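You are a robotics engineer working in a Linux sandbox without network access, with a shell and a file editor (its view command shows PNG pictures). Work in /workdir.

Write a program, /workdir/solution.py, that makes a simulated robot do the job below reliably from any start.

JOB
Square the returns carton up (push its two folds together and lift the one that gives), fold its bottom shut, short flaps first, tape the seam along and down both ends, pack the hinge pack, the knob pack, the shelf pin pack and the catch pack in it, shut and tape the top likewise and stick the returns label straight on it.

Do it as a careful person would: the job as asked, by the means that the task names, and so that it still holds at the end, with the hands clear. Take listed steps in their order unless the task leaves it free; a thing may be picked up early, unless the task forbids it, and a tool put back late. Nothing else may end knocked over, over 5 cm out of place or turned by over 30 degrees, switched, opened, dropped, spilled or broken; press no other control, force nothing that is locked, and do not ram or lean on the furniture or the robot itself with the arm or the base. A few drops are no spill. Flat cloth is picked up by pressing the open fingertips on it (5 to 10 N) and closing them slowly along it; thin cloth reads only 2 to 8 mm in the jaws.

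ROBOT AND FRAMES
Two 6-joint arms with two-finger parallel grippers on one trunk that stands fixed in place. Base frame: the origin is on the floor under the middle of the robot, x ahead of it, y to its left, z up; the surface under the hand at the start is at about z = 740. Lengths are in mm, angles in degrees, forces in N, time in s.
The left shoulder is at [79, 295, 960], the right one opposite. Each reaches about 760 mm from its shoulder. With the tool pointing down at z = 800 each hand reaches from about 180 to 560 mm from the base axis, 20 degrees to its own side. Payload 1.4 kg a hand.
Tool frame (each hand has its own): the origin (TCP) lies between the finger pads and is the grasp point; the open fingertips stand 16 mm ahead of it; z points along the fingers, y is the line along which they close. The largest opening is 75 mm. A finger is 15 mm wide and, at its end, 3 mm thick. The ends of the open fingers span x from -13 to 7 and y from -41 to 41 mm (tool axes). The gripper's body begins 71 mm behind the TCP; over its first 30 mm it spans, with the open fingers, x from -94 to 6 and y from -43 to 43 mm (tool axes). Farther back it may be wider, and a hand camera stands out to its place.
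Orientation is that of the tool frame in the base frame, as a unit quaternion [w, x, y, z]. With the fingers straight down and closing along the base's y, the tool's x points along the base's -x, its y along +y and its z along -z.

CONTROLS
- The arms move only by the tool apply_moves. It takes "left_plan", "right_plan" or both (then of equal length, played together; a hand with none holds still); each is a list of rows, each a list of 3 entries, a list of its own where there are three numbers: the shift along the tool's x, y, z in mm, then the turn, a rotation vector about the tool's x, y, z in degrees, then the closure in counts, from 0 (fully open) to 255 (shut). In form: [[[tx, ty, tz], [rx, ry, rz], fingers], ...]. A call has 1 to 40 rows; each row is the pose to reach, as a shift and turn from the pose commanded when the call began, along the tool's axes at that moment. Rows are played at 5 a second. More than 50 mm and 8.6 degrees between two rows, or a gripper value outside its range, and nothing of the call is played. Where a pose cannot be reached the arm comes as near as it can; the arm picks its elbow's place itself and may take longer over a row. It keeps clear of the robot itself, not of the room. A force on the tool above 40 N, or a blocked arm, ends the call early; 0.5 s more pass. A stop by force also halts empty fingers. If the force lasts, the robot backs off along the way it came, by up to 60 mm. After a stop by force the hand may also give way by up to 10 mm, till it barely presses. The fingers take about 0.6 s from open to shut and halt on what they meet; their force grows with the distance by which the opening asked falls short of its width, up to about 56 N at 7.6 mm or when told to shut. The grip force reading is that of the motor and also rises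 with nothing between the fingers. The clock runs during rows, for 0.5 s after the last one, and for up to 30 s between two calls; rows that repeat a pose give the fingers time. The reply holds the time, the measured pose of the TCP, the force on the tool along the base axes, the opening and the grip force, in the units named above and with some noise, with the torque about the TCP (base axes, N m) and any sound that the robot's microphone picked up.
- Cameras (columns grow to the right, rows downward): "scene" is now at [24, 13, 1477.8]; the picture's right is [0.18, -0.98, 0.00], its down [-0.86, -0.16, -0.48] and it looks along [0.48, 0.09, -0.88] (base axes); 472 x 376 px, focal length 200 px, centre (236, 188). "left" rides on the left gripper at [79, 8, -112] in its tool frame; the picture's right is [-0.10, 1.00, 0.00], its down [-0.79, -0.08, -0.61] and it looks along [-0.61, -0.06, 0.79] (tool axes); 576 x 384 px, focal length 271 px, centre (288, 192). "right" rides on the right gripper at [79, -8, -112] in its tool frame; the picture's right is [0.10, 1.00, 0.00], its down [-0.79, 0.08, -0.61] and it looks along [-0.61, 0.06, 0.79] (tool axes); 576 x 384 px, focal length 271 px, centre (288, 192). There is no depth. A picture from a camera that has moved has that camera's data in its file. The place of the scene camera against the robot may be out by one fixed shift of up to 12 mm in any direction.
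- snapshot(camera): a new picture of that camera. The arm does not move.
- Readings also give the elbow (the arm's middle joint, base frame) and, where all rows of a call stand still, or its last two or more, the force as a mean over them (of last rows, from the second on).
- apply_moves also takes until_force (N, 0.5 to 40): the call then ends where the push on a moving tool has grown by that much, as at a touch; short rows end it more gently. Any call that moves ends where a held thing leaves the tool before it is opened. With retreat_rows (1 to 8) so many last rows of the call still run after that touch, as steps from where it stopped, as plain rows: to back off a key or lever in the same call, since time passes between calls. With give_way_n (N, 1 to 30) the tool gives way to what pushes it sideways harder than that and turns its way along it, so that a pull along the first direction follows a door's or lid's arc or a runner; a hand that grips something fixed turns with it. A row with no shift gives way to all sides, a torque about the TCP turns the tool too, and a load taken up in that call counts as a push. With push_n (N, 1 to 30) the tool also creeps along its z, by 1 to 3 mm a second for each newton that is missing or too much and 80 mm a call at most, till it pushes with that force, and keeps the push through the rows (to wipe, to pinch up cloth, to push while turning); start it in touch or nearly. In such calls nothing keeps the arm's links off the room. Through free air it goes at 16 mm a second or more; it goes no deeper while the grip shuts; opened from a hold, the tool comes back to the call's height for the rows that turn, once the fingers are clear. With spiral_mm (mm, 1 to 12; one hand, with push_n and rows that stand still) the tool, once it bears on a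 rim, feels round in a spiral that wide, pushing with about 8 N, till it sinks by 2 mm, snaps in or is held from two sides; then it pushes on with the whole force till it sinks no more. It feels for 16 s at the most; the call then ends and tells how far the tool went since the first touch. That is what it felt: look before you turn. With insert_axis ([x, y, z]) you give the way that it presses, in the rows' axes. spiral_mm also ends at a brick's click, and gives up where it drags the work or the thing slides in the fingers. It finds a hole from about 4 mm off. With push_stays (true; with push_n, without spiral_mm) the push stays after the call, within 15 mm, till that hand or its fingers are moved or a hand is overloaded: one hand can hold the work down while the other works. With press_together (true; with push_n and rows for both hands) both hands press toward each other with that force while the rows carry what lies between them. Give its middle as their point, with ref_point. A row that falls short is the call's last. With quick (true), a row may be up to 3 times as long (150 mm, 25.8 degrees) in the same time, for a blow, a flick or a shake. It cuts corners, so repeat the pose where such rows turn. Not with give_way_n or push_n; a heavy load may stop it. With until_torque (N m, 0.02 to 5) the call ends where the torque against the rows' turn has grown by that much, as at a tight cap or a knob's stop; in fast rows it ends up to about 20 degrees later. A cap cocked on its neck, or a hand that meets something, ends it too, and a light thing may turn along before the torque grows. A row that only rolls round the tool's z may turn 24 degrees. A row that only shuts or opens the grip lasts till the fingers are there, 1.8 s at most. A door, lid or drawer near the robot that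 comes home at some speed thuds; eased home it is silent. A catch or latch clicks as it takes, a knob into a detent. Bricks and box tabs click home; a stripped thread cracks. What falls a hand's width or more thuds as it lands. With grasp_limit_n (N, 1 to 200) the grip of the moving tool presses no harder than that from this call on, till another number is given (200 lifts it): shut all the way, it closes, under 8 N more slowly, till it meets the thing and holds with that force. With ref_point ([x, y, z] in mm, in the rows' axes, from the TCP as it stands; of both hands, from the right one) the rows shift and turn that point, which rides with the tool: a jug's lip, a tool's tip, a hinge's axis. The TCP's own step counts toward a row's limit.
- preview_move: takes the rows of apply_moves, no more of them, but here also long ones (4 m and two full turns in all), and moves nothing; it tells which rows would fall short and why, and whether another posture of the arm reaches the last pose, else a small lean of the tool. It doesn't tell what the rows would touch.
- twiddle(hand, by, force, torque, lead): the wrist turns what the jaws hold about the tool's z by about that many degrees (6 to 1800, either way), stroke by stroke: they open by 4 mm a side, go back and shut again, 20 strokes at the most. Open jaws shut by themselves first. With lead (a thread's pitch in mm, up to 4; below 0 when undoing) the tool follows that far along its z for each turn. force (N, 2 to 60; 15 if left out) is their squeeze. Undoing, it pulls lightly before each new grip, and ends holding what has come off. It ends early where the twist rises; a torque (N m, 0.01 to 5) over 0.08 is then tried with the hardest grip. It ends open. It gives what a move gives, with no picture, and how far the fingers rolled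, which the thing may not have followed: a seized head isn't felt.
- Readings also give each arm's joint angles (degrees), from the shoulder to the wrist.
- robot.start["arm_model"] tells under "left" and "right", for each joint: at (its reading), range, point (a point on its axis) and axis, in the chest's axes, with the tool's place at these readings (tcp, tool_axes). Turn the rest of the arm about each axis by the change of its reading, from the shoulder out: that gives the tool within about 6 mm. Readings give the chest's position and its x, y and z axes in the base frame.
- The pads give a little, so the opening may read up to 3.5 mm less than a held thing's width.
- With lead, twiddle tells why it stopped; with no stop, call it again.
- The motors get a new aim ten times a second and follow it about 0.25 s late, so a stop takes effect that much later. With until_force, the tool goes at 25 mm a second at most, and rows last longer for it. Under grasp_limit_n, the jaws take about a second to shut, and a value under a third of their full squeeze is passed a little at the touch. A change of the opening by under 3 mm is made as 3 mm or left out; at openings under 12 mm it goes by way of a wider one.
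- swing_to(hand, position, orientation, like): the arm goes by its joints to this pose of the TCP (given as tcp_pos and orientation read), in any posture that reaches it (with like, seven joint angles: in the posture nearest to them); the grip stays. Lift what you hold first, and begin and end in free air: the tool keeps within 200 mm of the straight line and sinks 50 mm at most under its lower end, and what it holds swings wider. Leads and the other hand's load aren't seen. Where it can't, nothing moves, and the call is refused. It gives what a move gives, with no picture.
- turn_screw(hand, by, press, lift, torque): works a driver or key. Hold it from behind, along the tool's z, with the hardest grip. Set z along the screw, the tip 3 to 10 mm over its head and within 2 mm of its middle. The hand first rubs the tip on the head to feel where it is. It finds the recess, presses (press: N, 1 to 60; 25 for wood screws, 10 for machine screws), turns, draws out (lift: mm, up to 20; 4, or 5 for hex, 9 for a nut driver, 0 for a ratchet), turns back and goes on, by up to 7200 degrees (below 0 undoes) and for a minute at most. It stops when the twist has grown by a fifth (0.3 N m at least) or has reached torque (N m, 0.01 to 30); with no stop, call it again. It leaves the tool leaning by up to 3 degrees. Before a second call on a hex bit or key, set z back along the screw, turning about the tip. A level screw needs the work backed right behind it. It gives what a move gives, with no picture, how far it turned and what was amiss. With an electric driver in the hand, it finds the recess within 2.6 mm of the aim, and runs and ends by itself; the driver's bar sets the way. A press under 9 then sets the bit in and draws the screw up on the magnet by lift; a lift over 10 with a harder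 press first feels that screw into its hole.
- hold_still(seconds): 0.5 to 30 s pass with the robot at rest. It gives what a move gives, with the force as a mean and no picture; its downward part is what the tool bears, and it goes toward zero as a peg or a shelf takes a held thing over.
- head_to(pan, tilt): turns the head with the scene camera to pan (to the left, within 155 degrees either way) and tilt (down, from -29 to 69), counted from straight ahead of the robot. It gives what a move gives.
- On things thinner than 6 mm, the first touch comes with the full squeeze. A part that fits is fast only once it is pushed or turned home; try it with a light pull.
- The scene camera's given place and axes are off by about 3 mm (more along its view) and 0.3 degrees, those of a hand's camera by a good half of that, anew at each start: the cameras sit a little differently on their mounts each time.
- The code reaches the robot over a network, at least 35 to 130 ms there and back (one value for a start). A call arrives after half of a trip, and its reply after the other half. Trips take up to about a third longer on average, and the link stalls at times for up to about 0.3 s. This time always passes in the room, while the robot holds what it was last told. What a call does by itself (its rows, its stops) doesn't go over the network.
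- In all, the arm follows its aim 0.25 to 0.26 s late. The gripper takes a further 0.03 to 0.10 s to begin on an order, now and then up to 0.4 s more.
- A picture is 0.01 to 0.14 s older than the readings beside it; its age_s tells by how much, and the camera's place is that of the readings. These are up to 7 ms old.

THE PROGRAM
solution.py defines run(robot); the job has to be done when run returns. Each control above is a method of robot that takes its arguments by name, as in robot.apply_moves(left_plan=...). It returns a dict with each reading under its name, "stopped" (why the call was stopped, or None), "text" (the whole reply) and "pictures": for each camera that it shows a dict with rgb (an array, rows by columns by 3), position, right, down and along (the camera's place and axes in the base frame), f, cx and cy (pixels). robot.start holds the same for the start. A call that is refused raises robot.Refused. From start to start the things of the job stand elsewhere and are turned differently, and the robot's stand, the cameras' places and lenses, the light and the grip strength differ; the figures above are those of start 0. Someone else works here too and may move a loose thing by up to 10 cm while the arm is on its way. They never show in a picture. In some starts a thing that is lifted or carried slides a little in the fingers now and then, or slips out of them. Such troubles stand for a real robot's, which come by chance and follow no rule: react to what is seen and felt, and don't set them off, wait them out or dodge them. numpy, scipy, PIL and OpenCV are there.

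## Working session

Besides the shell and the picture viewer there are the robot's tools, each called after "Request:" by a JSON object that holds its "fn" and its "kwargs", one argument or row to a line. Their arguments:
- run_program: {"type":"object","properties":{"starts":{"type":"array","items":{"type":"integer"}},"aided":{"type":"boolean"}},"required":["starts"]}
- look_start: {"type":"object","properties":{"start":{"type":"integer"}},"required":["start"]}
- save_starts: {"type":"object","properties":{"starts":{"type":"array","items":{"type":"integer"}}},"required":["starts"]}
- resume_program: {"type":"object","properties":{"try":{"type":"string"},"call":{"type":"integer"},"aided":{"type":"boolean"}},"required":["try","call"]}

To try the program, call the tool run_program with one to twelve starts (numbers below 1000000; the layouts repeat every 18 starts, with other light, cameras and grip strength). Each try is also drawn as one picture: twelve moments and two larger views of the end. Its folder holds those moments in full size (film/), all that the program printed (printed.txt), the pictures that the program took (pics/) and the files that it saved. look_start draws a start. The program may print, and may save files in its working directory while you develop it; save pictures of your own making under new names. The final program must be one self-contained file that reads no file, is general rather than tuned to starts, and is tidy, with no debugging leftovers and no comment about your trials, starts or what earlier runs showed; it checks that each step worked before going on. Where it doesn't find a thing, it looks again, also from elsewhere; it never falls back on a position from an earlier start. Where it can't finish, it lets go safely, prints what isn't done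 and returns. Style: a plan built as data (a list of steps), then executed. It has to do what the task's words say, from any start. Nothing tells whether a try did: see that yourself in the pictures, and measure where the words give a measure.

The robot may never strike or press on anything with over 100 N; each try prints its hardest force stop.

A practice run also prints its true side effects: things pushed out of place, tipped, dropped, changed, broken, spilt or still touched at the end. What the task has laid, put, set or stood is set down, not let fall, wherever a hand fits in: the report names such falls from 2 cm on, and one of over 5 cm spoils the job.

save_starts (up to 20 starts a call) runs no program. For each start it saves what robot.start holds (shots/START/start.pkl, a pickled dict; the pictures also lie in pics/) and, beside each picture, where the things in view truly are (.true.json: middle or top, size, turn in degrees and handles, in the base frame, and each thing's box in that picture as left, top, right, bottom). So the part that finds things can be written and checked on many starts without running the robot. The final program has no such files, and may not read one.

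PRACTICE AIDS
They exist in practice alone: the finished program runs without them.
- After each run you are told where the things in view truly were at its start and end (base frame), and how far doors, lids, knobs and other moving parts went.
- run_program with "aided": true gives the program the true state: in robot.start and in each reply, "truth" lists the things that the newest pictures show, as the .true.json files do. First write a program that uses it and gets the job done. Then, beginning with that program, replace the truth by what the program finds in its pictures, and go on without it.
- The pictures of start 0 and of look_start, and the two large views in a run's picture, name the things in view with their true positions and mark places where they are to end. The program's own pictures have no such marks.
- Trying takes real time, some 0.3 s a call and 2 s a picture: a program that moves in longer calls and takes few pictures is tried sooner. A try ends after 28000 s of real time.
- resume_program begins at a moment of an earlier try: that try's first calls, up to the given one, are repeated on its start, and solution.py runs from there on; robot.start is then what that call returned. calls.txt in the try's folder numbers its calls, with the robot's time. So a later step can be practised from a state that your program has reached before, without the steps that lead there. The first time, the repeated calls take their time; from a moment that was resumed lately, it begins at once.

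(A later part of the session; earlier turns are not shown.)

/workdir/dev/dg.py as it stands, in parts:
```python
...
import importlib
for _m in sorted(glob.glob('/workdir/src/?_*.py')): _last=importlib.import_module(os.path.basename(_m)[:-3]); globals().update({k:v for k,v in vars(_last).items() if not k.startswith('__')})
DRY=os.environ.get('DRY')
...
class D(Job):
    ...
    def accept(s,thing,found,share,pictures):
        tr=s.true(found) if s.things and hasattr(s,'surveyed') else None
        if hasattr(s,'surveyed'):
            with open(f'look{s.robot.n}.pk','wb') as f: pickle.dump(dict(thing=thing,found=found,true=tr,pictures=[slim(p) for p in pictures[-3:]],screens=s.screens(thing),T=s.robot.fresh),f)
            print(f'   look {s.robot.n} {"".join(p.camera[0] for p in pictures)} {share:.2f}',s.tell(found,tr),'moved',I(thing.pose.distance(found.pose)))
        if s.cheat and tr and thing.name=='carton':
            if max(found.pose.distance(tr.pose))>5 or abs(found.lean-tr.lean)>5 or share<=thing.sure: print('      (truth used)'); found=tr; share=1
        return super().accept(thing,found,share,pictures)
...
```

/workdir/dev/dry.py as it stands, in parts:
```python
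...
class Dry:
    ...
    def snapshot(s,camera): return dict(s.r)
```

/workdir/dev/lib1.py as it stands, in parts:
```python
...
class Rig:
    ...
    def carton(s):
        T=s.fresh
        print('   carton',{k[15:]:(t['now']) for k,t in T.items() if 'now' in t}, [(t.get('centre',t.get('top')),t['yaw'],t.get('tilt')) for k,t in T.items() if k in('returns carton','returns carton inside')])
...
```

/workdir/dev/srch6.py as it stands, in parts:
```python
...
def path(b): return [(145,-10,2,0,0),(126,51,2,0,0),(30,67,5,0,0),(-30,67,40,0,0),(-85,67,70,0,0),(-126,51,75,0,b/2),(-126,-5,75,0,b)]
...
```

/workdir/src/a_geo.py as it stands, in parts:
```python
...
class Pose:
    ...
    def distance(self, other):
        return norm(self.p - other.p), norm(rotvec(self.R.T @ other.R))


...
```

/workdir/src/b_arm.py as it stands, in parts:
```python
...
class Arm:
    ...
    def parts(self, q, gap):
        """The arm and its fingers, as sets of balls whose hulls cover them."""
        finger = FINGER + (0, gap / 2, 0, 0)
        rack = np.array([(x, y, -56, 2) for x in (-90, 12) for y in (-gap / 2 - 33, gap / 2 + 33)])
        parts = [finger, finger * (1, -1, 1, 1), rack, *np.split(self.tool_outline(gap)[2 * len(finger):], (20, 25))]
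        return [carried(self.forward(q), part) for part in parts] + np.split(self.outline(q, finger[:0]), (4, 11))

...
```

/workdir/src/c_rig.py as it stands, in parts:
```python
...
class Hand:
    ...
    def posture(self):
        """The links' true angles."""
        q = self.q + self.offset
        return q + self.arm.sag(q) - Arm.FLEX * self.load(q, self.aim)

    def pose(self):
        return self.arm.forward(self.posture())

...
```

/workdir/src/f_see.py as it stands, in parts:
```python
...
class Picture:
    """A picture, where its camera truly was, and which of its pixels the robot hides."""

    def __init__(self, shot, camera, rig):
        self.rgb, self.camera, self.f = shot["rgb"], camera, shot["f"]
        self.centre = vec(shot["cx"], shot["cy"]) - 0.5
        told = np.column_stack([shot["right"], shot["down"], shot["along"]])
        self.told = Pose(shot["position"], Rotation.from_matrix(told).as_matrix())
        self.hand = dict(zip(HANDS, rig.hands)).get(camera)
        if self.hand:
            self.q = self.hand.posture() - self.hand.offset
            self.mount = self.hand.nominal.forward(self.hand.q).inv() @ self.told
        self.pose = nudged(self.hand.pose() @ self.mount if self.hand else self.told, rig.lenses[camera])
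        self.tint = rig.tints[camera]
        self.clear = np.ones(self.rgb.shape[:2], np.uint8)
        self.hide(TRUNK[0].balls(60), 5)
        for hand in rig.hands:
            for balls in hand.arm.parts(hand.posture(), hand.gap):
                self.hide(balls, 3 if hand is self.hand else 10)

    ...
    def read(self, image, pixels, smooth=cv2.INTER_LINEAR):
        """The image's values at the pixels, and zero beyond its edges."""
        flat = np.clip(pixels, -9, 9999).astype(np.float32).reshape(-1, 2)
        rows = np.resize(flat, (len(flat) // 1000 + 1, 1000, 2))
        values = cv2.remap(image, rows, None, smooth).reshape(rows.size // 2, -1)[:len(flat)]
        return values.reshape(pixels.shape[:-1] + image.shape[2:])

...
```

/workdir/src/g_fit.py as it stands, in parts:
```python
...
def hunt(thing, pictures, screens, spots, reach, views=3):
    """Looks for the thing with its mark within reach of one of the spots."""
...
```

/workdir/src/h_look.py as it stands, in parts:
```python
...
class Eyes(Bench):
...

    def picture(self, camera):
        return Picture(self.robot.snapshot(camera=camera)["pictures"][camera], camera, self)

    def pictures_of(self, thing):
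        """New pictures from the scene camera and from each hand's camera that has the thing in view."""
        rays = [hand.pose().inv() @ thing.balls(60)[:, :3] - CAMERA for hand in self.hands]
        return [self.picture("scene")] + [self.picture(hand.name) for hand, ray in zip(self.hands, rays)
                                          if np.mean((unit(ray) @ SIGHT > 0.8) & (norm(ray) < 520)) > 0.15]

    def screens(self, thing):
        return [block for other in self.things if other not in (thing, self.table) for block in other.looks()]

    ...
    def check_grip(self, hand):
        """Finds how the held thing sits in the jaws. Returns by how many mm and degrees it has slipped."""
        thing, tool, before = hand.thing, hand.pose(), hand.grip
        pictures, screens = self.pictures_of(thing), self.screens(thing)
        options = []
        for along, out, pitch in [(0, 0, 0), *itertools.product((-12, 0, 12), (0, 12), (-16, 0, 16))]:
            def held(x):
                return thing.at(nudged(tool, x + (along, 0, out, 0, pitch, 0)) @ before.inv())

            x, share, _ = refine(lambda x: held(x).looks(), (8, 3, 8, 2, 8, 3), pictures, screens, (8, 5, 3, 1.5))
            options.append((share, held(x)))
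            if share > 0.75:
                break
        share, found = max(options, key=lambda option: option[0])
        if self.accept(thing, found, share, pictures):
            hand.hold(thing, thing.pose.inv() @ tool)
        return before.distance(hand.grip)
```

```bash
cd /workdir; sed -n 381,720p src/i_steps.py
```

```text
        change, = self.confirm(carton, Pose())
        paths = {hand: [way.within(change) for way in path] for hand, path in paths.items()}
        self.move(loose(0, 10), rest=2)
        self.move({hand: loose(0, 0)[hand] + path[:1] for hand, path in paths.items()}, step=6, rest=2)
        self.watch("squeezed")
        for k in range(1, 7):
            self.move({hand: path[k:k + 1] for hand, path in paths.items()}, step=10, turn=5, rest=1)
            self.watch(f"turn{k}")
        self.move(loose(-1, 0, 25), step=8, rest=1)
        carton.pose = change @ goal

    def lay_over(self):
        self.turn(level(420, -180, TABLE + 84, -86) @ Pose(R=rot(X, -90)))
        self.look(self.carton)

    def set_upright(self):
        self.turn(level(385, -230, TABLE + 55, -88) @ Pose(R=rot(X, -180)))
        self.carton.flip()
        self.look(self.carton)

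    def shift(self):
        """Both hands pinch a short flap and move the packed carton to where it can be shut."""
        carton, goal = self.carton, self.work_place(55)
        frames = [carton.pose, carton.pose + Z * 14, carton.pose.toward(goal, 0.5) + Z * 14, goal + Z * 14, goal]
        bend, slew, face = grid((0, -12, -24), range(-80, 81, 10), (1, -1))
        grips = placed(TIP, (Carton.FLAP - 26) * X, rot(Z, slew) @ axes(-X, face[:, None] * Z))
        paths = {}
        for hand in self.hands:
            key = 1, Carton.SHORT, hand.arm.side
            stages = [Stage(twin.flap(*key, bend) @ grips, bend ** 2 / 200 + slew ** 2 / 2000,
                            self.blocks(carton) + twin.blocks(key), 40 * loose, shifts=[Z * 45] * loose)
                      for twin, loose in zip(map(carton.at, frames), (1, 0, 0, 0, 1))]
            paths[hand] = self.plan_grip(stages, "move the carton", [hand])[1]
        self.both_to({hand: path[0] + Z * 45 for hand, path in paths.items()}, 50)
        for path, pose in zip(paths.values(), self.confirm(carton, *[path[0] for path in paths.values()])):
            path[0] = pose
        self.move({hand: path[:1] for hand, path in paths.items()}, step=10, rest=2)
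        self.move({hand: [Way(gap=0)] for hand in paths}, rest=4)
        self.watch("pinched")
        self.move({hand: [Way(pose, push=4 * Z) for pose in path[1:4]] for hand, path in paths.items()}, step=8, rest=2)
        self.watch("lifted")
        self.move({hand: path[4:] for hand, path in paths.items()}, step=5, rest=2)
        self.move({hand: [Way(gap=30)] for hand in paths}, rest=3)
        self.move({hand: [path[4] + Z * 45] for hand, path in paths.items()}, step=12, rest=1)
        carton.pose = goal
        self.look(carton)
        if max(carton.pose.distance(goal)) > 20:
            raise Failure("the carton has not come along")

    # ------------------------------------------------------------ packing

    def pack_grips(self, pack, pose):
        """The right hand's two poses on a pack that lies so, which suit its place in the carton."""
        length, _, height = pack.size
        end, lean = SLOTS[pack.name][2:4]
        return pose @ Pose(R=rot(Z, (0, 180))) @ Pose((end * (length / 2 - 14), 0, height / 2 - 3),
                                                      rot(Z, 180) @ DOWN @ rot(Y, lean))

    def takes(self, pack, places):
        """The cost for the right hand of taking the pack from each of the places, in each of its two grips."""
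        grips = self.pack_grips(pack, places[:, None])
        stage = Stage(Pose(grips.p.reshape(-1, 3), grips[:].R.reshape(-1, 3, 3)), 0, self.blocks(pack),
                      min(75, pack.width + 28), shifts=[Z * 60])
        return stage.poses, rate(self.right, [stage])

    def carry(self, pack, places, cost):
        """The left hand sets the pack down at the best of the places."""
        blocks, gap = self.blocks(pack), min(75, pack.width + 28)
        cost = cost + self.crowding(carried(places, pack.at(Pose()).balls() + (0, 0, 0, 22)), pack) + self.overhang(places.p - 30 * X)
        index, turn, end, along, lean = grid(np.argsort(cost)[:40], (0, 180), (0, 180), (-12, 0, 12), range(-30, 46, 15))
        index = index.astype(int)
        grips = Pose(along[:, None] * X + Z * (pack.size[2] / 2 - 6), rot(Z, end) @ DOWN @ rot(Y, -lean))
        places = places[index] @ Pose(R=rot(Z, turn))
        stages = [Stage(pack.pose @ grips, cost[index] + lean ** 2 / 400 + along ** 2 / 100, blocks, gap, shifts=[Z * 60]),
                  Stage(places @ grips, 0, blocks, gap, shifts=[Z * 55])]
        hand, (start, end) = self.plan_grip(stages, f"move the {pack.name}", [self.left])
        place = end @ start.inv() @ pack.pose
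        self.aside(self.right)
        self.pick(hand, pack, start)
        self.put(hand, place)
        self.look(pack)

    def bring(self, pack):
        """Has the pack set down where the right hand can take it."""
        x, y, yaw = grid(range(300, 461, 20), range(-80, 81, 20), range(-90, 90, 15))
        places = level(x, y, pack.pose.p[2], yaw)
        self.carry(pack, places, 4 * self.takes(pack, places)[1].reshape(-1, 2).min(axis=1) + (x - 380) ** 2 / 3000)

    def stow(self, name):
        hand, pack, carton = self.right, self.packs[name], self.carton
        if self.takes(pack, pack.pose[None])[1].min() > 25:
            self.bring(pack)
        self.aside(self.left)
        poses, cost = self.takes(pack, pack.pose[None])
        if max(self.pick(hand, pack, poses[cost.argmin()])) > 10:
            raise Failure(f"the {name} has slipped")
        upright = Pose((-8, 0, 175), rot(Z, 180) @ DOWN @ rot(Y, 8))
        self.travel(hand, carton.pose @ upright)
        self.check_grip(hand)
        self.confirm(carton)
        x, y, _, _, tilt = SLOTS[name]
        _, width, height = pack.size
        low = height / 2 * cosd(tilt) + width / 2 * abs(sind(tilt))
        end = self.pack_grips(pack, Pose((x, y, low - 47), rot(X, tilt)))[0]
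        slope = Z - Y * 0.7 * sind(tilt)
        path = [upright, upright.toward(end + slope * 100, 0.55), end + slope * 60, end + Z * 20, end]
        self.release(hand, [carton.pose @ pose for pose in path])
        pack.pose = carton.pose @ Pose((x, y + 0.25 * tilt, height / 2 - 47))
        self.glance(pack)
        self.things.remove(pack)

    # ------------------------------------------------------------ folding flaps

    def flap_path(self, hand, kind, side, angles, back, contact, beside=None):
        """Waypoints for the shut fingers as they fold a flap of the upper end through the angles."""
        carton, stages, forces = self.carton, [], []
        beyond = Block(carton.pose @ Pose((-hand.arm.side * (205, 250)[kind], 0, 300)), (400, 900, 400))
        for k, angle in enumerate(angles):
            twin = carton.at(carton.pose)
            twin.fold(kind, max(angle, carton.angles[1, kind, side]))
            poses, cost, force = contact(twin.flap(1, kind, side, angle), angle)
            others = beside and self.other(hand).outline(beside[k].pose, 0)
            stages.append(Stage(poses, cost, self.blocks(carton) + twin.blocks() + [beyond] * (not beside), 0, others,
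                                shifts=[Z * 35] * (angle == back)))
            forces.append(force * (k > 1))
        return [Way(pose, 0, force, TIP) for pose, force in zip(self.plan(hand, stages, "fold the flaps"), forces)]

    def stroke(self, kind, angles, back, contact, rest):
        """Both hands push a pair of flaps through the angles, come back to one of them, and lift off."""
        side = (-1, 1)[kind]
        first = self.flap_path(self.left, kind, side, angles, back, contact)
        paths = {self.left: first, self.right: self.flap_path(self.right, kind, -side, angles, back, contact, first)}
        self.both_to({hand: path[0].pose for hand, path in paths.items()})
        change, = self.confirm(self.carton, Pose())
        paths = {hand: [way.within(change) for way in path] for hand, path in paths.items()}
        for k in range(1, len(angles)):
            self.move({hand: path[k:k + 1] for hand, path in paths.items()}, step=10, rest=1)
            self.watch(angles[k])
        k = angles.index(back)
        self.move({hand: [Way(way.pose, at=TIP) for way in path[:k - 1:-1]] + [path[k].pose + Z * 35]
                   for hand, path in paths.items()}, step=10, rest=1)
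        self.carton.fold(kind, rest)
        self.look(self.carton)

    def tip_short(self):
        self.stroke(Carton.SHORT, (-20, 0, 22, 44, 66), 22, wedge, 30)

    def fold_short(self, over):
        self.stroke(Carton.SHORT, (12, 33, 55, 80, 100, 118, over), 80, press, rest_angle(over))

    def straddle(self, hand, kind, spots, twin, others=None):
        """The pose in which the open fingertips hold a pair of flaps down, best at the first of the spots."""
        carton = self.carton
        index, lean, slew, flip = grid(range(len(spots)), range(-70, 71, 5), (-10, -5, 0, 5, 10), (1, -1))
        R = rot(Z, slew + 90 * kind - 90) @ rot(Y, lean) @ axes(-Z, flip[:, None] * Y)
        top = np.column_stack([np.array(spots)[index.astype(int)], np.full(len(index), (51, 55)[kind])])
        poses = carton.pose @ touching(top, Z, R)
        blocks = self.blocks(carton) + twin.blocks(*[(1, k, side) for k in {0, kind} for side in (1, -1)])
        stage = Stage(poses, index + slew ** 2 / 20 + lean ** 2 / 400, blocks, 75, others, shifts=[Z * (45, 70)[kind]])
        return self.plan(hand, [stage], "hold the flaps down")[0]

    def plan_swing(self, side, angles, hands=None, others=None):
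        """A hand and its poses that pinch a long flap and turn it through the angles and back to its rest."""
        carton, key = self.carton, (1, Carton.LONG, side)
        out, along, slew, face = grid((48, 58), (-84, -60, -30, 0, 30, 60, 84), range(-110, 111, 10), (1, -1))
        grips = placed(TIP, out[:, None] * X + along[:, None] * Y, rot(Z, slew) @ axes(-X, face[:, None] * Z))
        blocks = self.blocks(carton) + carton.blocks(key)
        stages = []
        for k, angle in enumerate([*angles, rest_angle(angles[-1])]):
            poses, loose = carton.flap(*key, angle) @ grips, k in (0, len(angles))
            open_end = np.minimum((Carton.FLAP - out) / np.maximum(cosd(slew), 0.01),
                                  (108 - along * np.sign(slew)) / np.maximum(np.abs(sind(slew)), 0.01))
            stages.append(Stage(poses, (open_end - 24) ** 2 / 200, blocks, (4, 36)[loose], others if k < 3 else None,
                                shifts=[-50 * poses.R[..., 2]] * loose))
        return self.plan_grip(stages, "fold a long flap", hands)

    def fold_long(self, side):
        """Pinches a long flap and folds it in. For the first, the other hand holds the short flaps down."""
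        carton, holder, key = self.carton, self.right, (1, Carton.LONG, side)
        angles = (carton.angles[key], 22, 45, 60, 74)
        if side == 1:
            twin = carton.at(carton.pose)
            twin.angles[key] = 45
            hold = self.straddle(holder, Carton.SHORT, [(0, y) for y in (-10, 0, -20, 10, -30, 20)], twin)
            hand, poses = self.plan_swing(side, angles, [self.left], holder.outline(hold, 75))
            self.aside(hand)
            self.travel(holder, hold + Z * 45, 75)
            hold, *poses = self.confirm(carton, hold, *poses)
            self.go(holder, hold - Z * 10, step=10, rest=2)
            self.watch("held")
        else:
            hand, poses = self.plan_swing(side, angles)
            self.aside(self.other(hand))
        self.travel(hand, poses[0] @ Pose(-50 * Z), 40)
        if side != 1:
            poses = self.confirm(carton, *poses)
        self.go(hand, poses[0], step=12, rest=2)
        self.go(hand, Way(gap=0), rest=4)
        self.watch("pinched")
        self.go(hand, *poses[1:3], step=8, turn=5, rest=2)
        self.watch(45)
        if side == 1:
            self.go(holder, hold + Z * 35, step=15)
            self.aside(holder)
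        self.go(hand, *poses[3:5], step=8, turn=5, rest=2)
        self.watch(74)
        self.go(hand, poses[3], poses[5], step=10, rest=1)
        self.go(hand, Way(gap=36), rest=3)
        self.go(hand, poses[5] @ Pose(-50 * Z), step=15, rest=1)
        carton.angles[key] = rest_angle(angles[-1])
        carton.fold(Carton.SHORT, 85)
        self.look(carton)

    def crease_long(self):
        self.stroke(Carton.LONG, (8, 32, 52, 72, 91), 52, press, 50)

    # ------------------------------------------------------------ taping

    def gun_at(self, *station):
        return self.carton.pose @ at_roller(*station[:3]) @ self.right.grip

    def roll(self, *stations, **options):
        """Runs the roller through stations (s, z, tilt, push along the seam, push up)."""
        at = self.right.grip.inv() @ Gun.ROLLER
        ways = [Way(self.gun_at(s, z, tilt), 0, self.carton.pose.R @ vec(along, 0, up), at)
                for s, z, tilt, along, up in stations]
        self.go(self.right, *ways, **{"step": 9, "turn": 4, "rest": 1, **options})

    def swept(self, *stations):
        return np.vstack([self.right.outline(self.gun_at(*station)) for station in stations])

    def pin(self, hand, spots, others):
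        """The pose in which the shut fingers bear down on one of the spots on the shut carton."""
        R = ATTITUDES[slant(ATTITUDES, Z) < 52]
        index, spot = grid(range(len(R)), range(len(spots))).astype(int)
        top = np.column_stack([spots, np.full(len(spots), 55)])
        stage = Stage(self.carton.pose @ touching(top[spot], Z, R[index]), slant(R[index], Z) ** 2 / 600,
                      self.blocks(), 0, others, shifts=[Z * 25])
        return self.plan(hand, [stage], "hold the carton", keep=600)[0]

    def tape(self):
        left, right, carton, gun = self.left, self.right, self.carton, self.gun
        if max(self.pick(right, gun, gun.pose @ WORK_GRIP)) > 8:
            raise Failure("the tape gun has slipped")
        twin = carton.at(carton.pose)
        twin.fold(Carton.LONG, 90)
        hold = self.straddle(left, Carton.LONG, [(x, 0) for x in (-70, -60, -80, -50)], twin, self.swept((30, 67, 3)))
        self.travel(left, hold + Z * 70, 75)
        hold, = self.confirm(carton, hold)
        self.go(left, hold + Z * 40, Way(hold + Z * 15, push=-8 * Z, at=TIP), Way(hold, push=-18 * Z, at=TIP),
                step=8, rest=2)
        carton.fold(Carton.LONG, 90)
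        self.travel(right, self.gun_at(165, -14, 3))
        self.glance(carton)
        self.check_grip(right)
        self.roll((140, -14, 3, 0, 0), (126, -14, 3, -7, 0), rest=2)
        self.roll((126, 50, 3, -7, 0), (122, 65, 3, -6, 0), (110, 66, 3, -2, -1), (98, 66, 3, 0, -8), (40, 66, 3, 0, -9))
        self.watch("top")
        self.go(left, Way(hold), hold + Z * 50, step=12)
        self.aside(left)
        self.roll((-10, 64, 30, 0, -9), (-50, 63, 60, 0, -8), (-80, 63, 84, 0, -8))
        self.watch("tilted")
        last = [(-106, 63, 85, 1, -8), (-121, 60, 85, 4, -4), (-126, 46, 85, 7, -1), (-126, -20, 85, 7, 0)]
        pin = self.pin(left, grid((-60, -30, 0, 30), (-60, -30)).T, self.swept((-80, 67, 84), *last))
        self.travel(left, pin + Z * 25, 0)
        self.go(left, pin, Way(pin, push=-16 * Z, at=TIP), step=8, rest=1)
        self.watch("pinned")
        self.roll(*last, rest=2)
        self.watch("down")
        self.roll((-130, -14, 85, 0, 0))
        self.go(left, Way(pin), pin + Z * 25, step=12)
        self.aside(left)
        self.roll((-140, -14, 55, 0, 0), (-175, 10, 40, 0, 0), (-175, 100, 30, 0, 0), step=15, turn=6)
        self.watch("cut")
        self.put(right, gun.rest)
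        self.look(carton)

    # ------------------------------------------------------------ the label

    def label_holds(self, grip):
        """The left hand's poses as it lays the label on the near half of the top, far end first, and backs off."""
        place = self.carton.pose @ Pose((0, -41, 55), rot(Z, -90))
        stations = ((40, 25, 0, 30), (40, 25, 0, 0), (25, 27, 0, 0), (12, 30, 0, 0), (4, 30, 0, 0), (4, 30, 26, 4),
                    (4, 30, 60, 45))
        return [place @ Pose((0, 57 - 100 * cosd(chord) - back, 100 * sind(chord) + up), rot(X, -tilt)) @ grip
                for chord, tilt, back, up in stations]

    def take_label(self):
        hand, label = self.left, self.feeder.pose @ Feeder.LABEL.pose
        tilt, slew, face = grid((15, 20, 25, 30), range(-60, 61, 10), (1, -1))
        grips, back = placed(TIP, (0, 0, 0), rot(Z, slew) @ axes(Y, face[:, None] * Z)), -label.R[:, 1]
        start = label @ Pose((0, -43, 0), rot(X, -tilt)) @ grips
        stages = [Stage(start, tilt / 10 + slew ** 2 / 200, self.blocks(self.feeder), 30, shifts=[back * 40, Z * 80])]
        stages += [Stage(poses, 0, self.blocks(self.carton)) for poses in self.label_holds(grips)]
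        _, (start, *holds) = self.plan_grip(stages, "take the label", [hand])
        self.travel(hand, start + back * 40, 30)
        start, label = self.confirm(self.feeder, start, label)
        self.go(hand, start, step=8, rest=2)
        self.go(hand, Way(gap=0), rest=4)
        self.go(hand, start + Z * 10 + back * 5, start + Z * 35 + back * 20, start + Z * 80 + back * 30, step=7, rest=1)
        hand.held = carried(start.inv() @ label, box((0, 0, -25), (76, 114, 50)).balls(30))
        return holds

    def stick_label(self):
        left, right, carton = self.left, self.right, self.carton
        holds = self.take_label()
        self.travel(left, holds[0], without=[carton])
        holds = self.confirm(carton, *holds)
        self.go(left, *holds[1:5], step=5, rest=2)
        left.let_go()
        pin = self.pin(right, [(12, -41)], left.outline())
        self.travel(right, pin + Z * 25, 0)
        self.go(right, pin, Way(pin, push=-14 * Z, at=TIP), step=8, rest=1)
        self.go(left, Way(gap=12), rest=3)
        self.go(left, holds[5], step=4, rest=2)
        self.go(left, holds[6], step=10)
        self.watch("freed")
        self.aside(left)
        self.go(right, Way(pin), pin + Z * 14, step=10)
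        for along in (26, -12, -50):
            spot = pin + carton.pose.R[:, 0] * along
            self.go(right, spot + Z * 14, spot, Way(spot, push=-12 * Z, at=TIP), step=8, rest=2)
            self.go(right, Way(spot), spot + Z * 14, step=10)
        self.go(right, spot + Z * 40)

    def viewpoint(self, hand, target, toward, distances=(220, 260, 300)):
        """A pose from which the hand's camera sees the target, looking about in the given direction."""
        ray = ATTITUDES @ SIGHT
        off = np.degrees(np.arccos(np.clip(ray @ unit(toward), -1, 1)))
        index, distance = grid(np.flatnonzero(off < 35), distances)
        index = index.astype(int)
        poses = placed(CAMERA, target - ray[index] * distance[:, None], ATTITUDES[index])
        stage = Stage(poses, off[index] ** 2 / 40 + (distance - distances[0]) / 20, self.blocks(), hand.aim.gap,
                      self.other(hand).outline(), shifts=[-20 * ray[index]])
        return self.plan(hand, [stage], "look")[0]

    def watch(self, tag):
        pass
```

```bash
cd /workdir; ls runs | tail -12; ls runs/090*; cat lg dr drall; cat dev/lk.py; cat dev/dry.py
```

```text
083_start11
083_start12
083_start13
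083_start14
083_start15
083_start17
084_start5
086_start5
087_start5
088_start5
089_start5
090_start5
calls.txt
film
film.png
log.txt
look306.pk
look311.pk
look314.pk
look320.pk
look324.pk
look329.pk
look332.pk
look334.pk
look340.pk
look344.pk
look349.pk
look352.pk
look358.pk
look362.pk
look367.pk
pics
printed.txt
solution.py
states.pk
#!/bin/bash
d=$(ls -d /workdir/runs/* | tail -${1:-1} | head -1); echo $d; cat $d/log.txt | cut -c1-${2:-190}
#!/usr/bin/env python3
# dry run of solution.py: perfect tracking; prints reach warnings
import os,sys,pickle,tempfile
os.environ['DRY']='1'; sys.path[:0]=['/workdir/dev','/workdir']
from dg import *
import lay
LEAF={6:(819,-231,-90),13:(757,-68,-89)}
class Dry:
    class Refused(Exception): pass
    def __init__(s,n=5):
        s.n=n; s.start=pickle.load(open(f'/workdir/shots/{n}/start.pkl','rb')); T={**lay.load(n),**pickle.load(open(f'/workdir/sv/{n}/truth.pk','rb'))}
        if 'carton leaflet' not in T: T['carton leaflet']=dict(name='carton leaflet',centre=(*LEAF[n][:2],873),yaw=LEAF[n][2])
        s.start['truth']=list(T.values()); s.r=dict(s.start); s.r['text']=''; s.r['stopped']=None; s.r['truth']=None; s.width={h:0 for h in HANDS}
        s.cmd={h:Arm(h).forward(np.delete(np.array(s.r[h+'_joint angles']),2)) for h in HANDS}
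    def set(s,h): s.r[h.name+'_joint angles']=list(np.insert(h.q,2,0)); s.r[h.name+'_finger_gap']=h.gap; s.cmd[h.name]=h.sent
    def apply_moves(s,**kw):
        for h in HANDS:
            if h+'_plan' in kw:
                p,r,c=kw[h+'_plan'][-1]; s.cmd[h]=s.cmd[h]@Pose(p,from_rotvec(r)); n=len(kw[h+'_plan'])
                s.r[h+'_joint angles']=list(np.insert(Arm(h).inverse(s.cmd[h])[0],2,0)); s.r[h+'_finger_gap']=max(s.width[h],round(75*(1-c/255),1))
        s.r['clock']+=n/5+.6
        return dict(s.r)
    def hold_still(s,**kw): return dict(s.r)
    head_to=snapshot=hold_still
if __name__=='__main__':
    import solution
    os.chdir(tempfile.mkdtemp())
    for n in sys.argv[1:] or [5]: print('#### layout',n); solution.run(Dry(int(n)))
#!/bin/bash
export OMP_NUM_THREADS=1
L=(${@:-$(seq 0 17)}); h=$(( (${#L[@]}+1)/2 ))
python3 -u ./dr ${L[@]:0:$h} > /tmp/dA.txt 2>&1 & 
: > /tmp/dB.txt; [ ${#L[@]} -gt 1 ] && python3 -u ./dr ${L[@]:$h} > /tmp/dB.txt 2>&1; wait
cat /tmp/dA.txt /tmp/dB.txt | sed -e 's/= survey //; s/= \(make_room\|square\|tip_short\|fold_short [0-9]*\|fold_long -*1\|crease_long\|stow [a-z ]*pack\|lay_over\|set_upright\) //g; s/ 769 / /; s/ 746 / /; s/ 874 / /; s/ 795 / /; s/= //g' | tr '\n' ' ' | sed 's/#### layout/\n/g; s/   */  /g' | cut -c1-${W:-420}
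import sys; sys.path[:0]=['/workdir/dev','/workdir']
from dg import *
print=builtins.print
def load(run,call): return pickle.load(open(glob.glob(f'/workdir/runs/{run}*/look{call}.pk')[0],'rb'))
def view(p,things,screens=(),size=360,pad=25):
    pts=np.vstack([p.project(t.balls(40)[:,:3]) for t,c in things]); H,W=p.clear.shape
    lo,hi=np.clip(pts.min(0)-pad,0,(W,H)),np.clip(pts.max(0)+pad,0,(W,H)); c=(lo+hi)/2; r=max(20,(hi-lo).max()/2); k=size/2/r
    M=np.array([[k,0,size/2-k*c[0]],[0,k,size/2-k*c[1]]]); im=cv2.warpAffine(p.rgb[:,:,::-1].copy(),M,(size,size),flags=cv2.INTER_CUBIC)
    for t,col in things:
        if col:
            q=p.project(outline(t.looks(),p,screens)[0]); q=q[p.shows(q)]
            for u in q@M[:,:2].T+M[:,2]: cv2.circle(im,tuple(np.int32(u*4)),4,col,-1,cv2.LINE_AA,2)
    return im
def show(items,name='/tmp/a.png',cols=4,size=320,marks=True):
    ims=[]
    for run,call in items:
        d=load(run,call)
        for p in d['pictures']: ims.append(view(p,[(d['found'],(0,0,255) if marks else None)]+([(d['true'],(0,255,0) if marks else None)] if d['true'] else []),d['screens'],size)); cv2.putText(ims[-1],f'{call}{p.camera[0]}',(2,12),0,.45,(255,255,0))
    cols=min(cols,len(ims))
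    while len(ims)%cols: ims.append(ims[0]*0)
    cv2.imwrite(name,np.vstack([np.hstack(ims[i:i+cols]) for i in range(0,len(ims),cols)]))
if __name__=='__main__': show([(sys.argv[1],c) for c in sys.argv[2:]],marks=not os.environ.get('BARE'))
# dry robot: perfect tracking, for offline reach checks
import sys; sys.path.insert(0,'/workdir/dev')
from core import *
import pickle
class Dry:
    class Refused(Exception): pass
    def __init__(s,n=5,q=None):
        s.start=pickle.load(open(f'/workdir/shots/{n}/start.pkl','rb')); s.r=dict(s.start); s.r['text']=''; s.r['stopped']=None
        s.cmd={h:Arm(h).forward(np.delete(np.array(s.r[h+'_joint angles']),2)) for h in HANDS}
    def apply_moves(s,**kw):
        for h in HANDS:
            if h+'_plan' in kw:
                p,r,c=kw[h+'_plan'][-1]; s.cmd[h]=s.cmd[h]@Pose(p,from_rotvec(r))
                s.r[h+'_joint angles']=list(np.insert(Arm(h).inverse(s.cmd[h])[0],2,0)); s.r[h+'_finger_gap']=round(75*(1-c/255),1)
        return dict(s.r)
    def hold_still(s,**kw): return dict(s.r)
    def snapshot(s,camera): return dict(s.r)
```

View /workdir/start0/pics/000_scene.png

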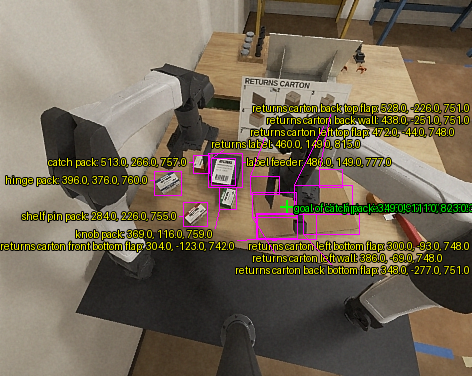

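```bash
cd /workdir; ./lg | tail -40; python3 dev/lk.py 090 329 332 367
```

```text
/workdir/runs/090_start5
   look 306 sl 0.85 hinge  301 218 760 y31 ERR 0 1 0|0 0 0 moved 2 0
   look 311 sl 0.82 hinge  301 218 815 y31 ERR 1 1 -3|0 0 0 moved 5 0
      slip 5 0 gap 51.0/18
   look 314 sl 0.80 hinge  378 19 813 y-30 ERR 0 -1 -4|0 -0 0 tilt1 moved 1 1
      slip 1 1 gap 51.0/17
   look 320 sl 0.83 hinge  379 20 760 y-30 ERR 1 -1 0|-0 0 0 moved 1 0
   look 324 sr 0.80 hinge  379 20 760 y-30 ERR 1 -0 0|-0 0 0 moved 1 0
   look 329 sr 0.77 hinge  378 19 812 y-30 ERR -0 -0 -1|1 2 0 tilt1 moved 3 2
      slip 3 2 gap 51.0/19
   look 332 sr 0.78 hinge  376 -250 945 y-90 ERR -0 -2 -1|8 -0 -0 tilt7 moved 0 1
      slip 1 1 gap 51.0/20
   look 334 sr 0.72 carton 374 -231 797 y-91 [-0 1 -1 1 1] ERR -0 -1 2|0 0 -1 [0 1 -0 1 0] moved 4 0
   look 340 sr 0.76 hinge  414 -288 770 y-89 ERR -1 -1 3|-0 0 -0 moved 5 3
== stow hinge pack at call 340, clock 590, real 82, cpu 6
   look 344 sl 0.83 knob p 354 339 759 y-10 ERR 1 0 0|0 0 0 moved 1 0
   look 349 sl 0.78 knob p 355 338 812 y-10 ERR 0 -0 -0|0 -0 -0 moved 5 1
      slip 5 1 gap 49.2/20
   look 352 sl 0.80 knob p 382 -19 810 y15 ERR 3 0 -3|-0 0 -0 moved 3 0
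      slip 3 0 gap 49.2/20
   look 358 sl 0.84 knob p 379 -20 759 y15 ERR 1 -1 0|0 -0 0 moved 1 0
   look 362 sr 0.84 knob p 379 -20 759 y15 ERR 1 -1 0|0 -0 -0 moved 0 0
   look 367 sr 0.77 knob p 380 -20 808 y16 ERR 1 0 -7|7 -27 -0 moved 7 29
      slip 19 29 gap 49.2/20
  FAILED stow the knob pack has slipped
638.1
```

View /tmp/a.png

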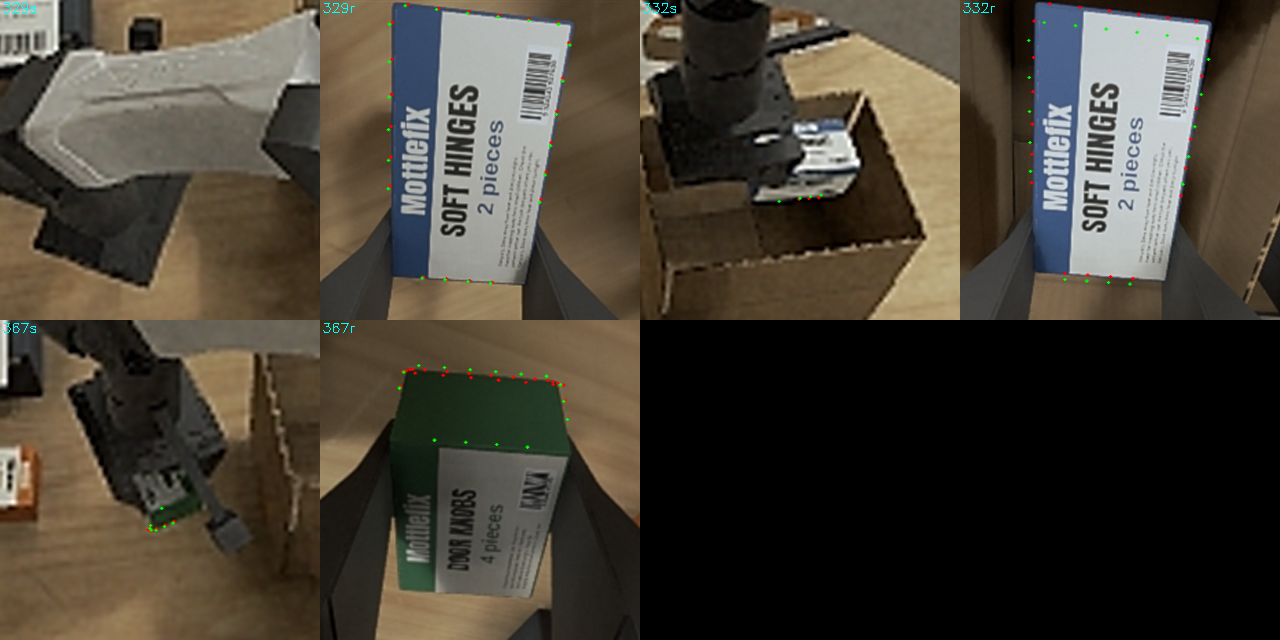

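```bash
cd /workdir; python3 - <<'E'
import re
def sub(f,a,b,n=1):
    s=open(f).read(); assert s.count(a)>=1,(f,a); open(f,'w').write(s.replace(a,b) if n==0 else s.replace(a,b,n))
sub('src/f_see.py','''    """A picture, where its camera truly was, and which of its pixels the robot hides."""

    def __init__(self, shot, camera, rig):''','''    """A picture, where its camera truly was, and in which of its pixels the robot may hide the subject."""

    def __init__(self, shot, camera, rig, subject):''')
sub('src/f_see.py','''            for balls in hand.arm.parts(hand.posture(), hand.gap):
''','''            between_pads = hand is self.hand and subject is not None and subject is hand.thing
            for balls in hand.arm.parts(hand.posture(), hand.gap)[2 * between_pads:]:
''')
sub('src/h_look.py','''    def picture(self, camera):
        return Picture(self.robot.snapshot(camera=camera)["pictures"][camera], camera, self)''','''    def picture(self, camera, subject=None):
        return Picture(self.robot.snapshot(camera=camera)["pictures"][camera], camera, self, subject)''')
sub('src/h_look.py','''[self.picture(hand.name) for hand, ray''','''[self.picture(hand.name, thing) for hand, ray''')
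sub('src/h_look.py','''            options.append((share, held(x)))
''','''            options.append((share, held(x), np.hypot(*held(x).pose.distance(thing.pose))))
''')
sub('src/h_look.py','''        share, found = max(options, key=lambda option: option[0])''','''        share, found, _ = max(options, key=lambda option: option[0] - option[2] / 300)''')
E
cat > dev/ed.py <<'E'
def sub(f,a,b,n=1):
    f='/workdir/src/'+f if '/' not in f else f
    import glob; f=glob.glob(f+'*')[0] if not f.endswith('.py') else f
    s=open(f).read(); assert s.count(a)>=1,(f,a); assert n==0 or s.count(a)==1,('many',f,a); open(f,'w').write(s.replace(a,b))
E
grep -h "look.*carton" runs/086*/log.txt runs/088*/log.txt runs/089*/log.txt | cut -c1-150; python3 dev/lk.py 086 99 94
```

```text
   look 52 s 0.76 carton 402 -178 746 y-91 [88 0 0 0 0] ERR 0 -0 -2|-1 0 -0 [0 0 0 0 0] moved 1 0
   look 57 slr 0.73 carton 403 -178 746 y-90 [88 0 0 0 0] ERR 1 -0 0|-1 0 -0 [0 0 0 0 0] moved 1 0
   look 63 slr 0.70 carton 427 -201 746 y-90 [88 0 0 0 0] ERR 1 2 0|-1 0 -0 [0 0 0 0 0] moved 6 0
   look 68 slr 0.70 carton 426 -202 746 y-91 [88 0 0 0 0] ERR 0 1 0|-1 0 -1 [0 0 0 0 0] moved 1 0
   look 94 slr 0.66 carton 425 -140 824 y-91 [3 1 0 -0 -1] ERR -1 -2 0|-1 0 0 [0 1 0 -0 -1] moved 5 0
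   look 99 sl 0.77 carton 427 -148 824 y-91 [-1 5 -3 1 2] ERR -1 -10 1|-1 0 0 [-5 5 -3 1 1] moved 9 0
   look 114 sl 0.71 carton 451 -128 874 y-76 [9 -1 1 -5 2] ERR -1 1 -0|0 0 1 [-1 -1 3 1 1] moved 11 10
   look 99 sl 0.77 carton 427 -148 824 y-91 [-1 5 -3 1 2] ERR 0 -9 0|-1 0 0 [-5 5 -3 0 1] moved 8 1
   look 114 sl 0.73 carton 433 -117 874 y-76 [14 1 1 -8 1] ERR 0 -1 -0|0 0 0 [-1 1 2 0 1] moved 15 10
   look 121 slr 0.73 carton 433 -117 875 y-75 [15 -1 -0 -8 -1] ERR 1 0 1|0 0 1 [-0 -1 -0 1 -1] moved 1 1
   look 133 slr 0.73 carton 435 -119 875 y-76 [7 29 25 -10 -1] ERR -0 -1 1|0 0 1 [-1 -0 1 -0 0] moved 3 1
   look 139 slr 0.73 carton 434 -118 874 y-75 [7 27 26 -10 -0] ERR -1 0 -0|0 0 2 [-1 -2 1 -0 1] moved 2 1
   look 155 slr 0.74 carton 437 -122 874 y-75 [2 76 78 -8 -1] ERR -1 -0 0|0 0 2 [-0 -0 -0 1 1] moved 5 0
   look 159 sr 0.68 carton 435 -118 874 y-77 [5 73 79 -10 0] ERR -3 3 -0|0 0 1 [2 -3 0 -1 2] moved 4 2
   look 176 sl 0.72 carton 447 -121 874 y-75 [1 85 83 36 -0] ERR 0 -1 -0|0 0 1 [-1 -4 1 0 1] moved 12 2
   look 179 sl 0.72 carton 446 -121 874 y-74 [3 84 83 35 -1] ERR -1 -1 -0|0 0 1 [1 -4 0 -0 0] moved 1 0
   look 191 sl 0.74 carton 443 -123 875 y-74 [1 88 88 27 36] ERR 1 -1 1|0 0 2 [0 1 1 0 0] moved 4 0
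   look 196 slr 0.75 carton 442 -122 874 y-75 [2 86 82 27 37] ERR 1 -0 -0|0 0 1 [1 -1 -5 -0 1] moved 2 0
   look 208 slr 0.77 carton 444 -120 873 y-75 [1 87 83 46 47] ERR 1 -0 -1|0 0 1 [0 -1 -5 -0 0] moved 3 0
   look 219 sl 0.74 carton 443 -120 873 y-75 [0 86 86 47 46] ERR -2 -0 -1|0 0 1 [-1 -1 -1 1 -0] moved 2 0
   look 224 sl 0.67 carton 445 -123 873 y-76 [2 75 83 92 90] ERR -0 -4 -1|0 0 1 [1 -15 -7 2 -0] moved 4 1
   look 254 s 0.62 carton 444 -121 875 y-74 [0 80 84 91 89] moved 4 1
   look 259 slr 0.67 carton 443 -121 875 y-75 [0 86 84 93 92] ERR -2 -1 1|0 0 1 [-0 -4 -6 2 2] moved 1 1
   look 278 slr 0.75 carton 408 -181 824 y-88 [0 86 83 91 86] ERR 0 -2 1|1 0 0 [-0 -4 -7 1 -4] moved 10 1
   look 283 slr 0.73 carton 408 -179 823 y-88 [-0 86 82 90 88] ERR -0 -0 -0|1 0 0 [-1 0 -8 -1 -2] moved 2 0
   look 302 slr 0.73 carton 376 -233 794 y-91 [-0 1 -4 0 1] ERR 2 -3 -1|0 0 -1 [0 1 -3 1 0] moved 9 3
```

View /tmp/a.png

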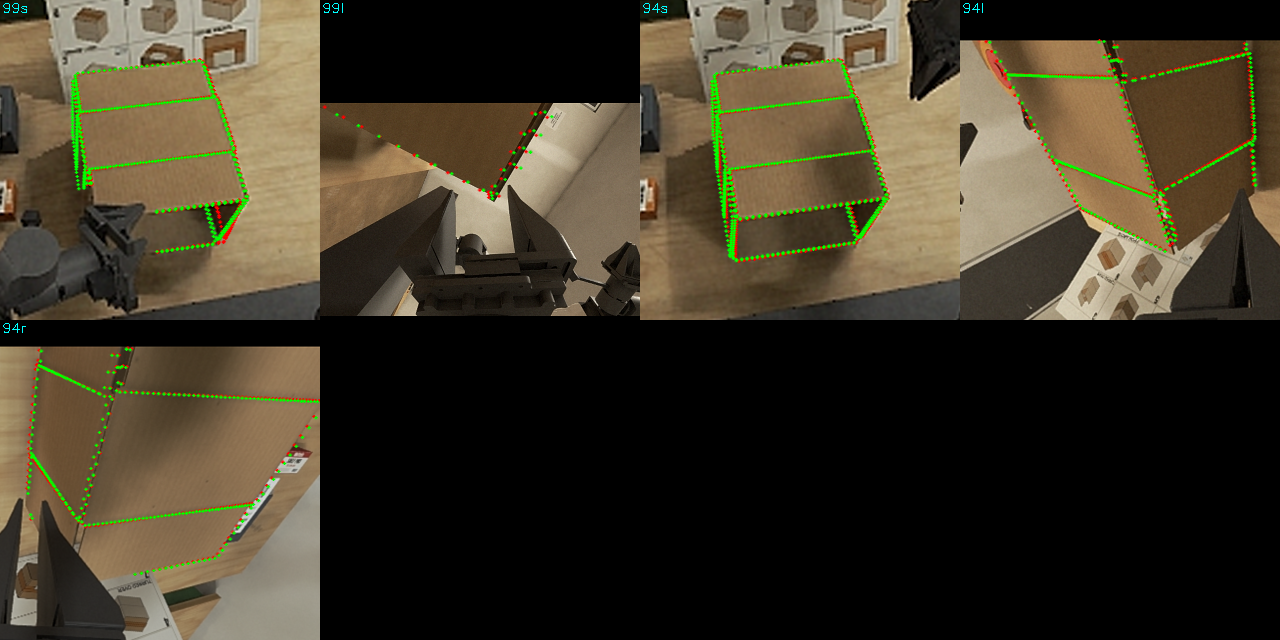

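```bash
cd /workdir; python3 - <<'E'
import sys; sys.path.insert(0,'dev')
from ed import sub
sub('h_look','''        before, pictures, screens = thing.pose, self.pictures_of(thing), self.screens(thing)
        if not (self.accept(thing, *fit(thing, pictures, screens), pictures)
                or self.accept(thing, *hunt(thing, pictures, screens, [thing.pose @ thing.mark], 125), pictures)):
''','''        before, pictures, screens = thing.pose, self.pictures_of(thing), self.screens(thing)
        found, share = fit(thing, pictures, screens)
        if share < CLEARLY:
            other, better = hunt(thing, pictures, screens, [thing.pose @ thing.mark], 125)
            if better > share + 0.04:
                found, share = other, better
        if not self.accept(thing, found, share, pictures):
''')
sub('h_look','''CAMERA, SIGHT =''','''CLEARLY = 0.68
CAMERA, SIGHT =''')
sub('d_things','spread, sure = (8, 8, 5), 0.5','spread, sure = (8, 8, 5), 0.56')
sub('h_look','''            self.things.append(thing)
''','''            self.things.append(thing)
        self.carton.turn = 60
''')
E
PRE="g.carton.turn=60" ./mk 090 340 15 99; cat solution.py
```

```text
import sys; sys.path.insert(0,'/workdir/dev')
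from dg import *
def run(robot):
    g=D(robot); L,R=g.hands; g.watching=True; g.cheat=True
    g.resume('090',340)
    g.carton.turn=60
    steps(g,*ALL[15:99]); print(g.reading['clock'])
    
    away(g)
```

Request:
{"fn": "resume_program", "kwargs": {
  "try": "090_start5",
  "call": 340,
  "aided": true
}}

```text
start 5: the program ran to its end; ended at 979 s after 237 calls; force stops 0; side effects: returns back top is still touched; returns front top is still touched; picture: runs/091_start5/film.png
truly, at the start (base frame, mm): returns carton middle [393.0, -97.0, 742.0], turned -90.0 degrees; hinge pack middle [292.0, 218.0, 760.0], turned 31.0 degrees; returns carton inside top [346.0, -97.0, 823.0], turned -90.0 degrees; knob pack middle [344.0, 339.0, 759.0], turned 170.0 degrees; shelf pin pack middle [500.0, 291.0, 755.0], turned 85.0 degrees; catch pack middle [422.0, 123.0, 757.0], turned 173.0 degrees; returns label middle [558.0, 144.0, 815.0], turned -94.0 degrees; returns carton left bottom flap middle [304.0, -67.0, 748.0], turned to 0.0 degrees (shut 90.0, open 0.0); returns carton front bottom flap middle [300.0, -97.0, 742.0], turned to 0.0 degrees (shut 90.0, open 0.0); returns carton left wall middle [394.0, -67.0, 748.0], turned to 2.0 degrees (shut 90.0, open 0.0); returns carton back bottom flap middle [299.0, -257.0, 751.0], turned to 0.0 degrees (shut 90.0, open 0.0); returns carton back wall middle [393.0, -257.0, 751.0], turned to 178.0 degrees (shut 90.0, open 0.0); returns carton left top flap middle [483.0, -67.0, 748.0], turned to 0.0 degrees (shut 90.0, open 0.0); returns carton front top flap middle [487.0, -97.0, 742.0], turned to 0.0 degrees (shut 90.0, open 0.0); returns carton back top flap middle [487.0, -257.0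, 751.0], turned to 0.0 degrees (shut 90.0, open 0.0); label feeder middle [583.0, 142.0, 777.0], turned -94.0 degrees
truly, at the end (base frame, mm): hinge pack middle [482.0, -260.0, 767.0], turned -93.0 degrees; returns carton left top flap middle [450.0, -130.0, 845.0], turned to 89.3 degrees (shut 90.0, open 0.0); returns carton front top flap middle [487.0, -203.0, 856.0], turned to 78.6 degrees (shut 90.0, open 0.0); returns carton back top flap middle [404.0, -199.0, 852.0], turned to 84.2 degrees (shut 90.0, open 0.0); returns carton back wall middle [364.0, -196.0, 795.0], turned to 90.4 degrees (shut 90.0, open 0.0); returns carton right top flap middle [441.0, -272.0, 845.0], turned to 89.4 degrees (shut 90.0, open 0.0); red tape gun middle [460.0, -670.0, 769.0], turned 43.0 degrees; returns carton right wall middle [439.0, -312.0, 795.0], turned to 89.6 degrees (shut 90.0, open 0.0); carton leaflet middle [745.0, -219.0, 873.0], turned -85.0 degrees
truly, parts that move: returns carton left bottom flap turns from 90 (shut) to 0 (open) degrees: 0 at the start, 0 to 89.9 on the way, 89.8 at the end; returns carton front bottom flap turns from 90 (shut) to 0 (open) degrees: 0 at the start, 0 to 90.2 on the way, 90.1 at the end; returns carton left wall turns from 90 (shut) to 0 (open) degrees: 2 at the start, 2 to 89.6 on the way, 89.6 at the end; returns carton back bottom flap turns from 90 (shut) to 0 (open) degrees: 0 at the start, 0 to 90.2 on the way, 90 at the end; returns carton back wall turns from 90 (shut) to 0 (open) degrees: 178 at the start, 90.4 to 178 on the way, 90.4 at the end; returns carton left top flap turns from 90 (shut) to 0 (open) degrees: 0 at the start, -1.6 to 135.7 on the way, 89.3 at the end; returns carton front top flap turns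 from 90 (shut) to 0 (open) degrees: 0 at the start, -0.2 to 90.3 on the way, 78.6 at the end; returns carton back top flap turns from 90 (shut) to 0 (open) degrees: 0 at the start, 0 to 90.3 on the way, 84.2 at the end
```

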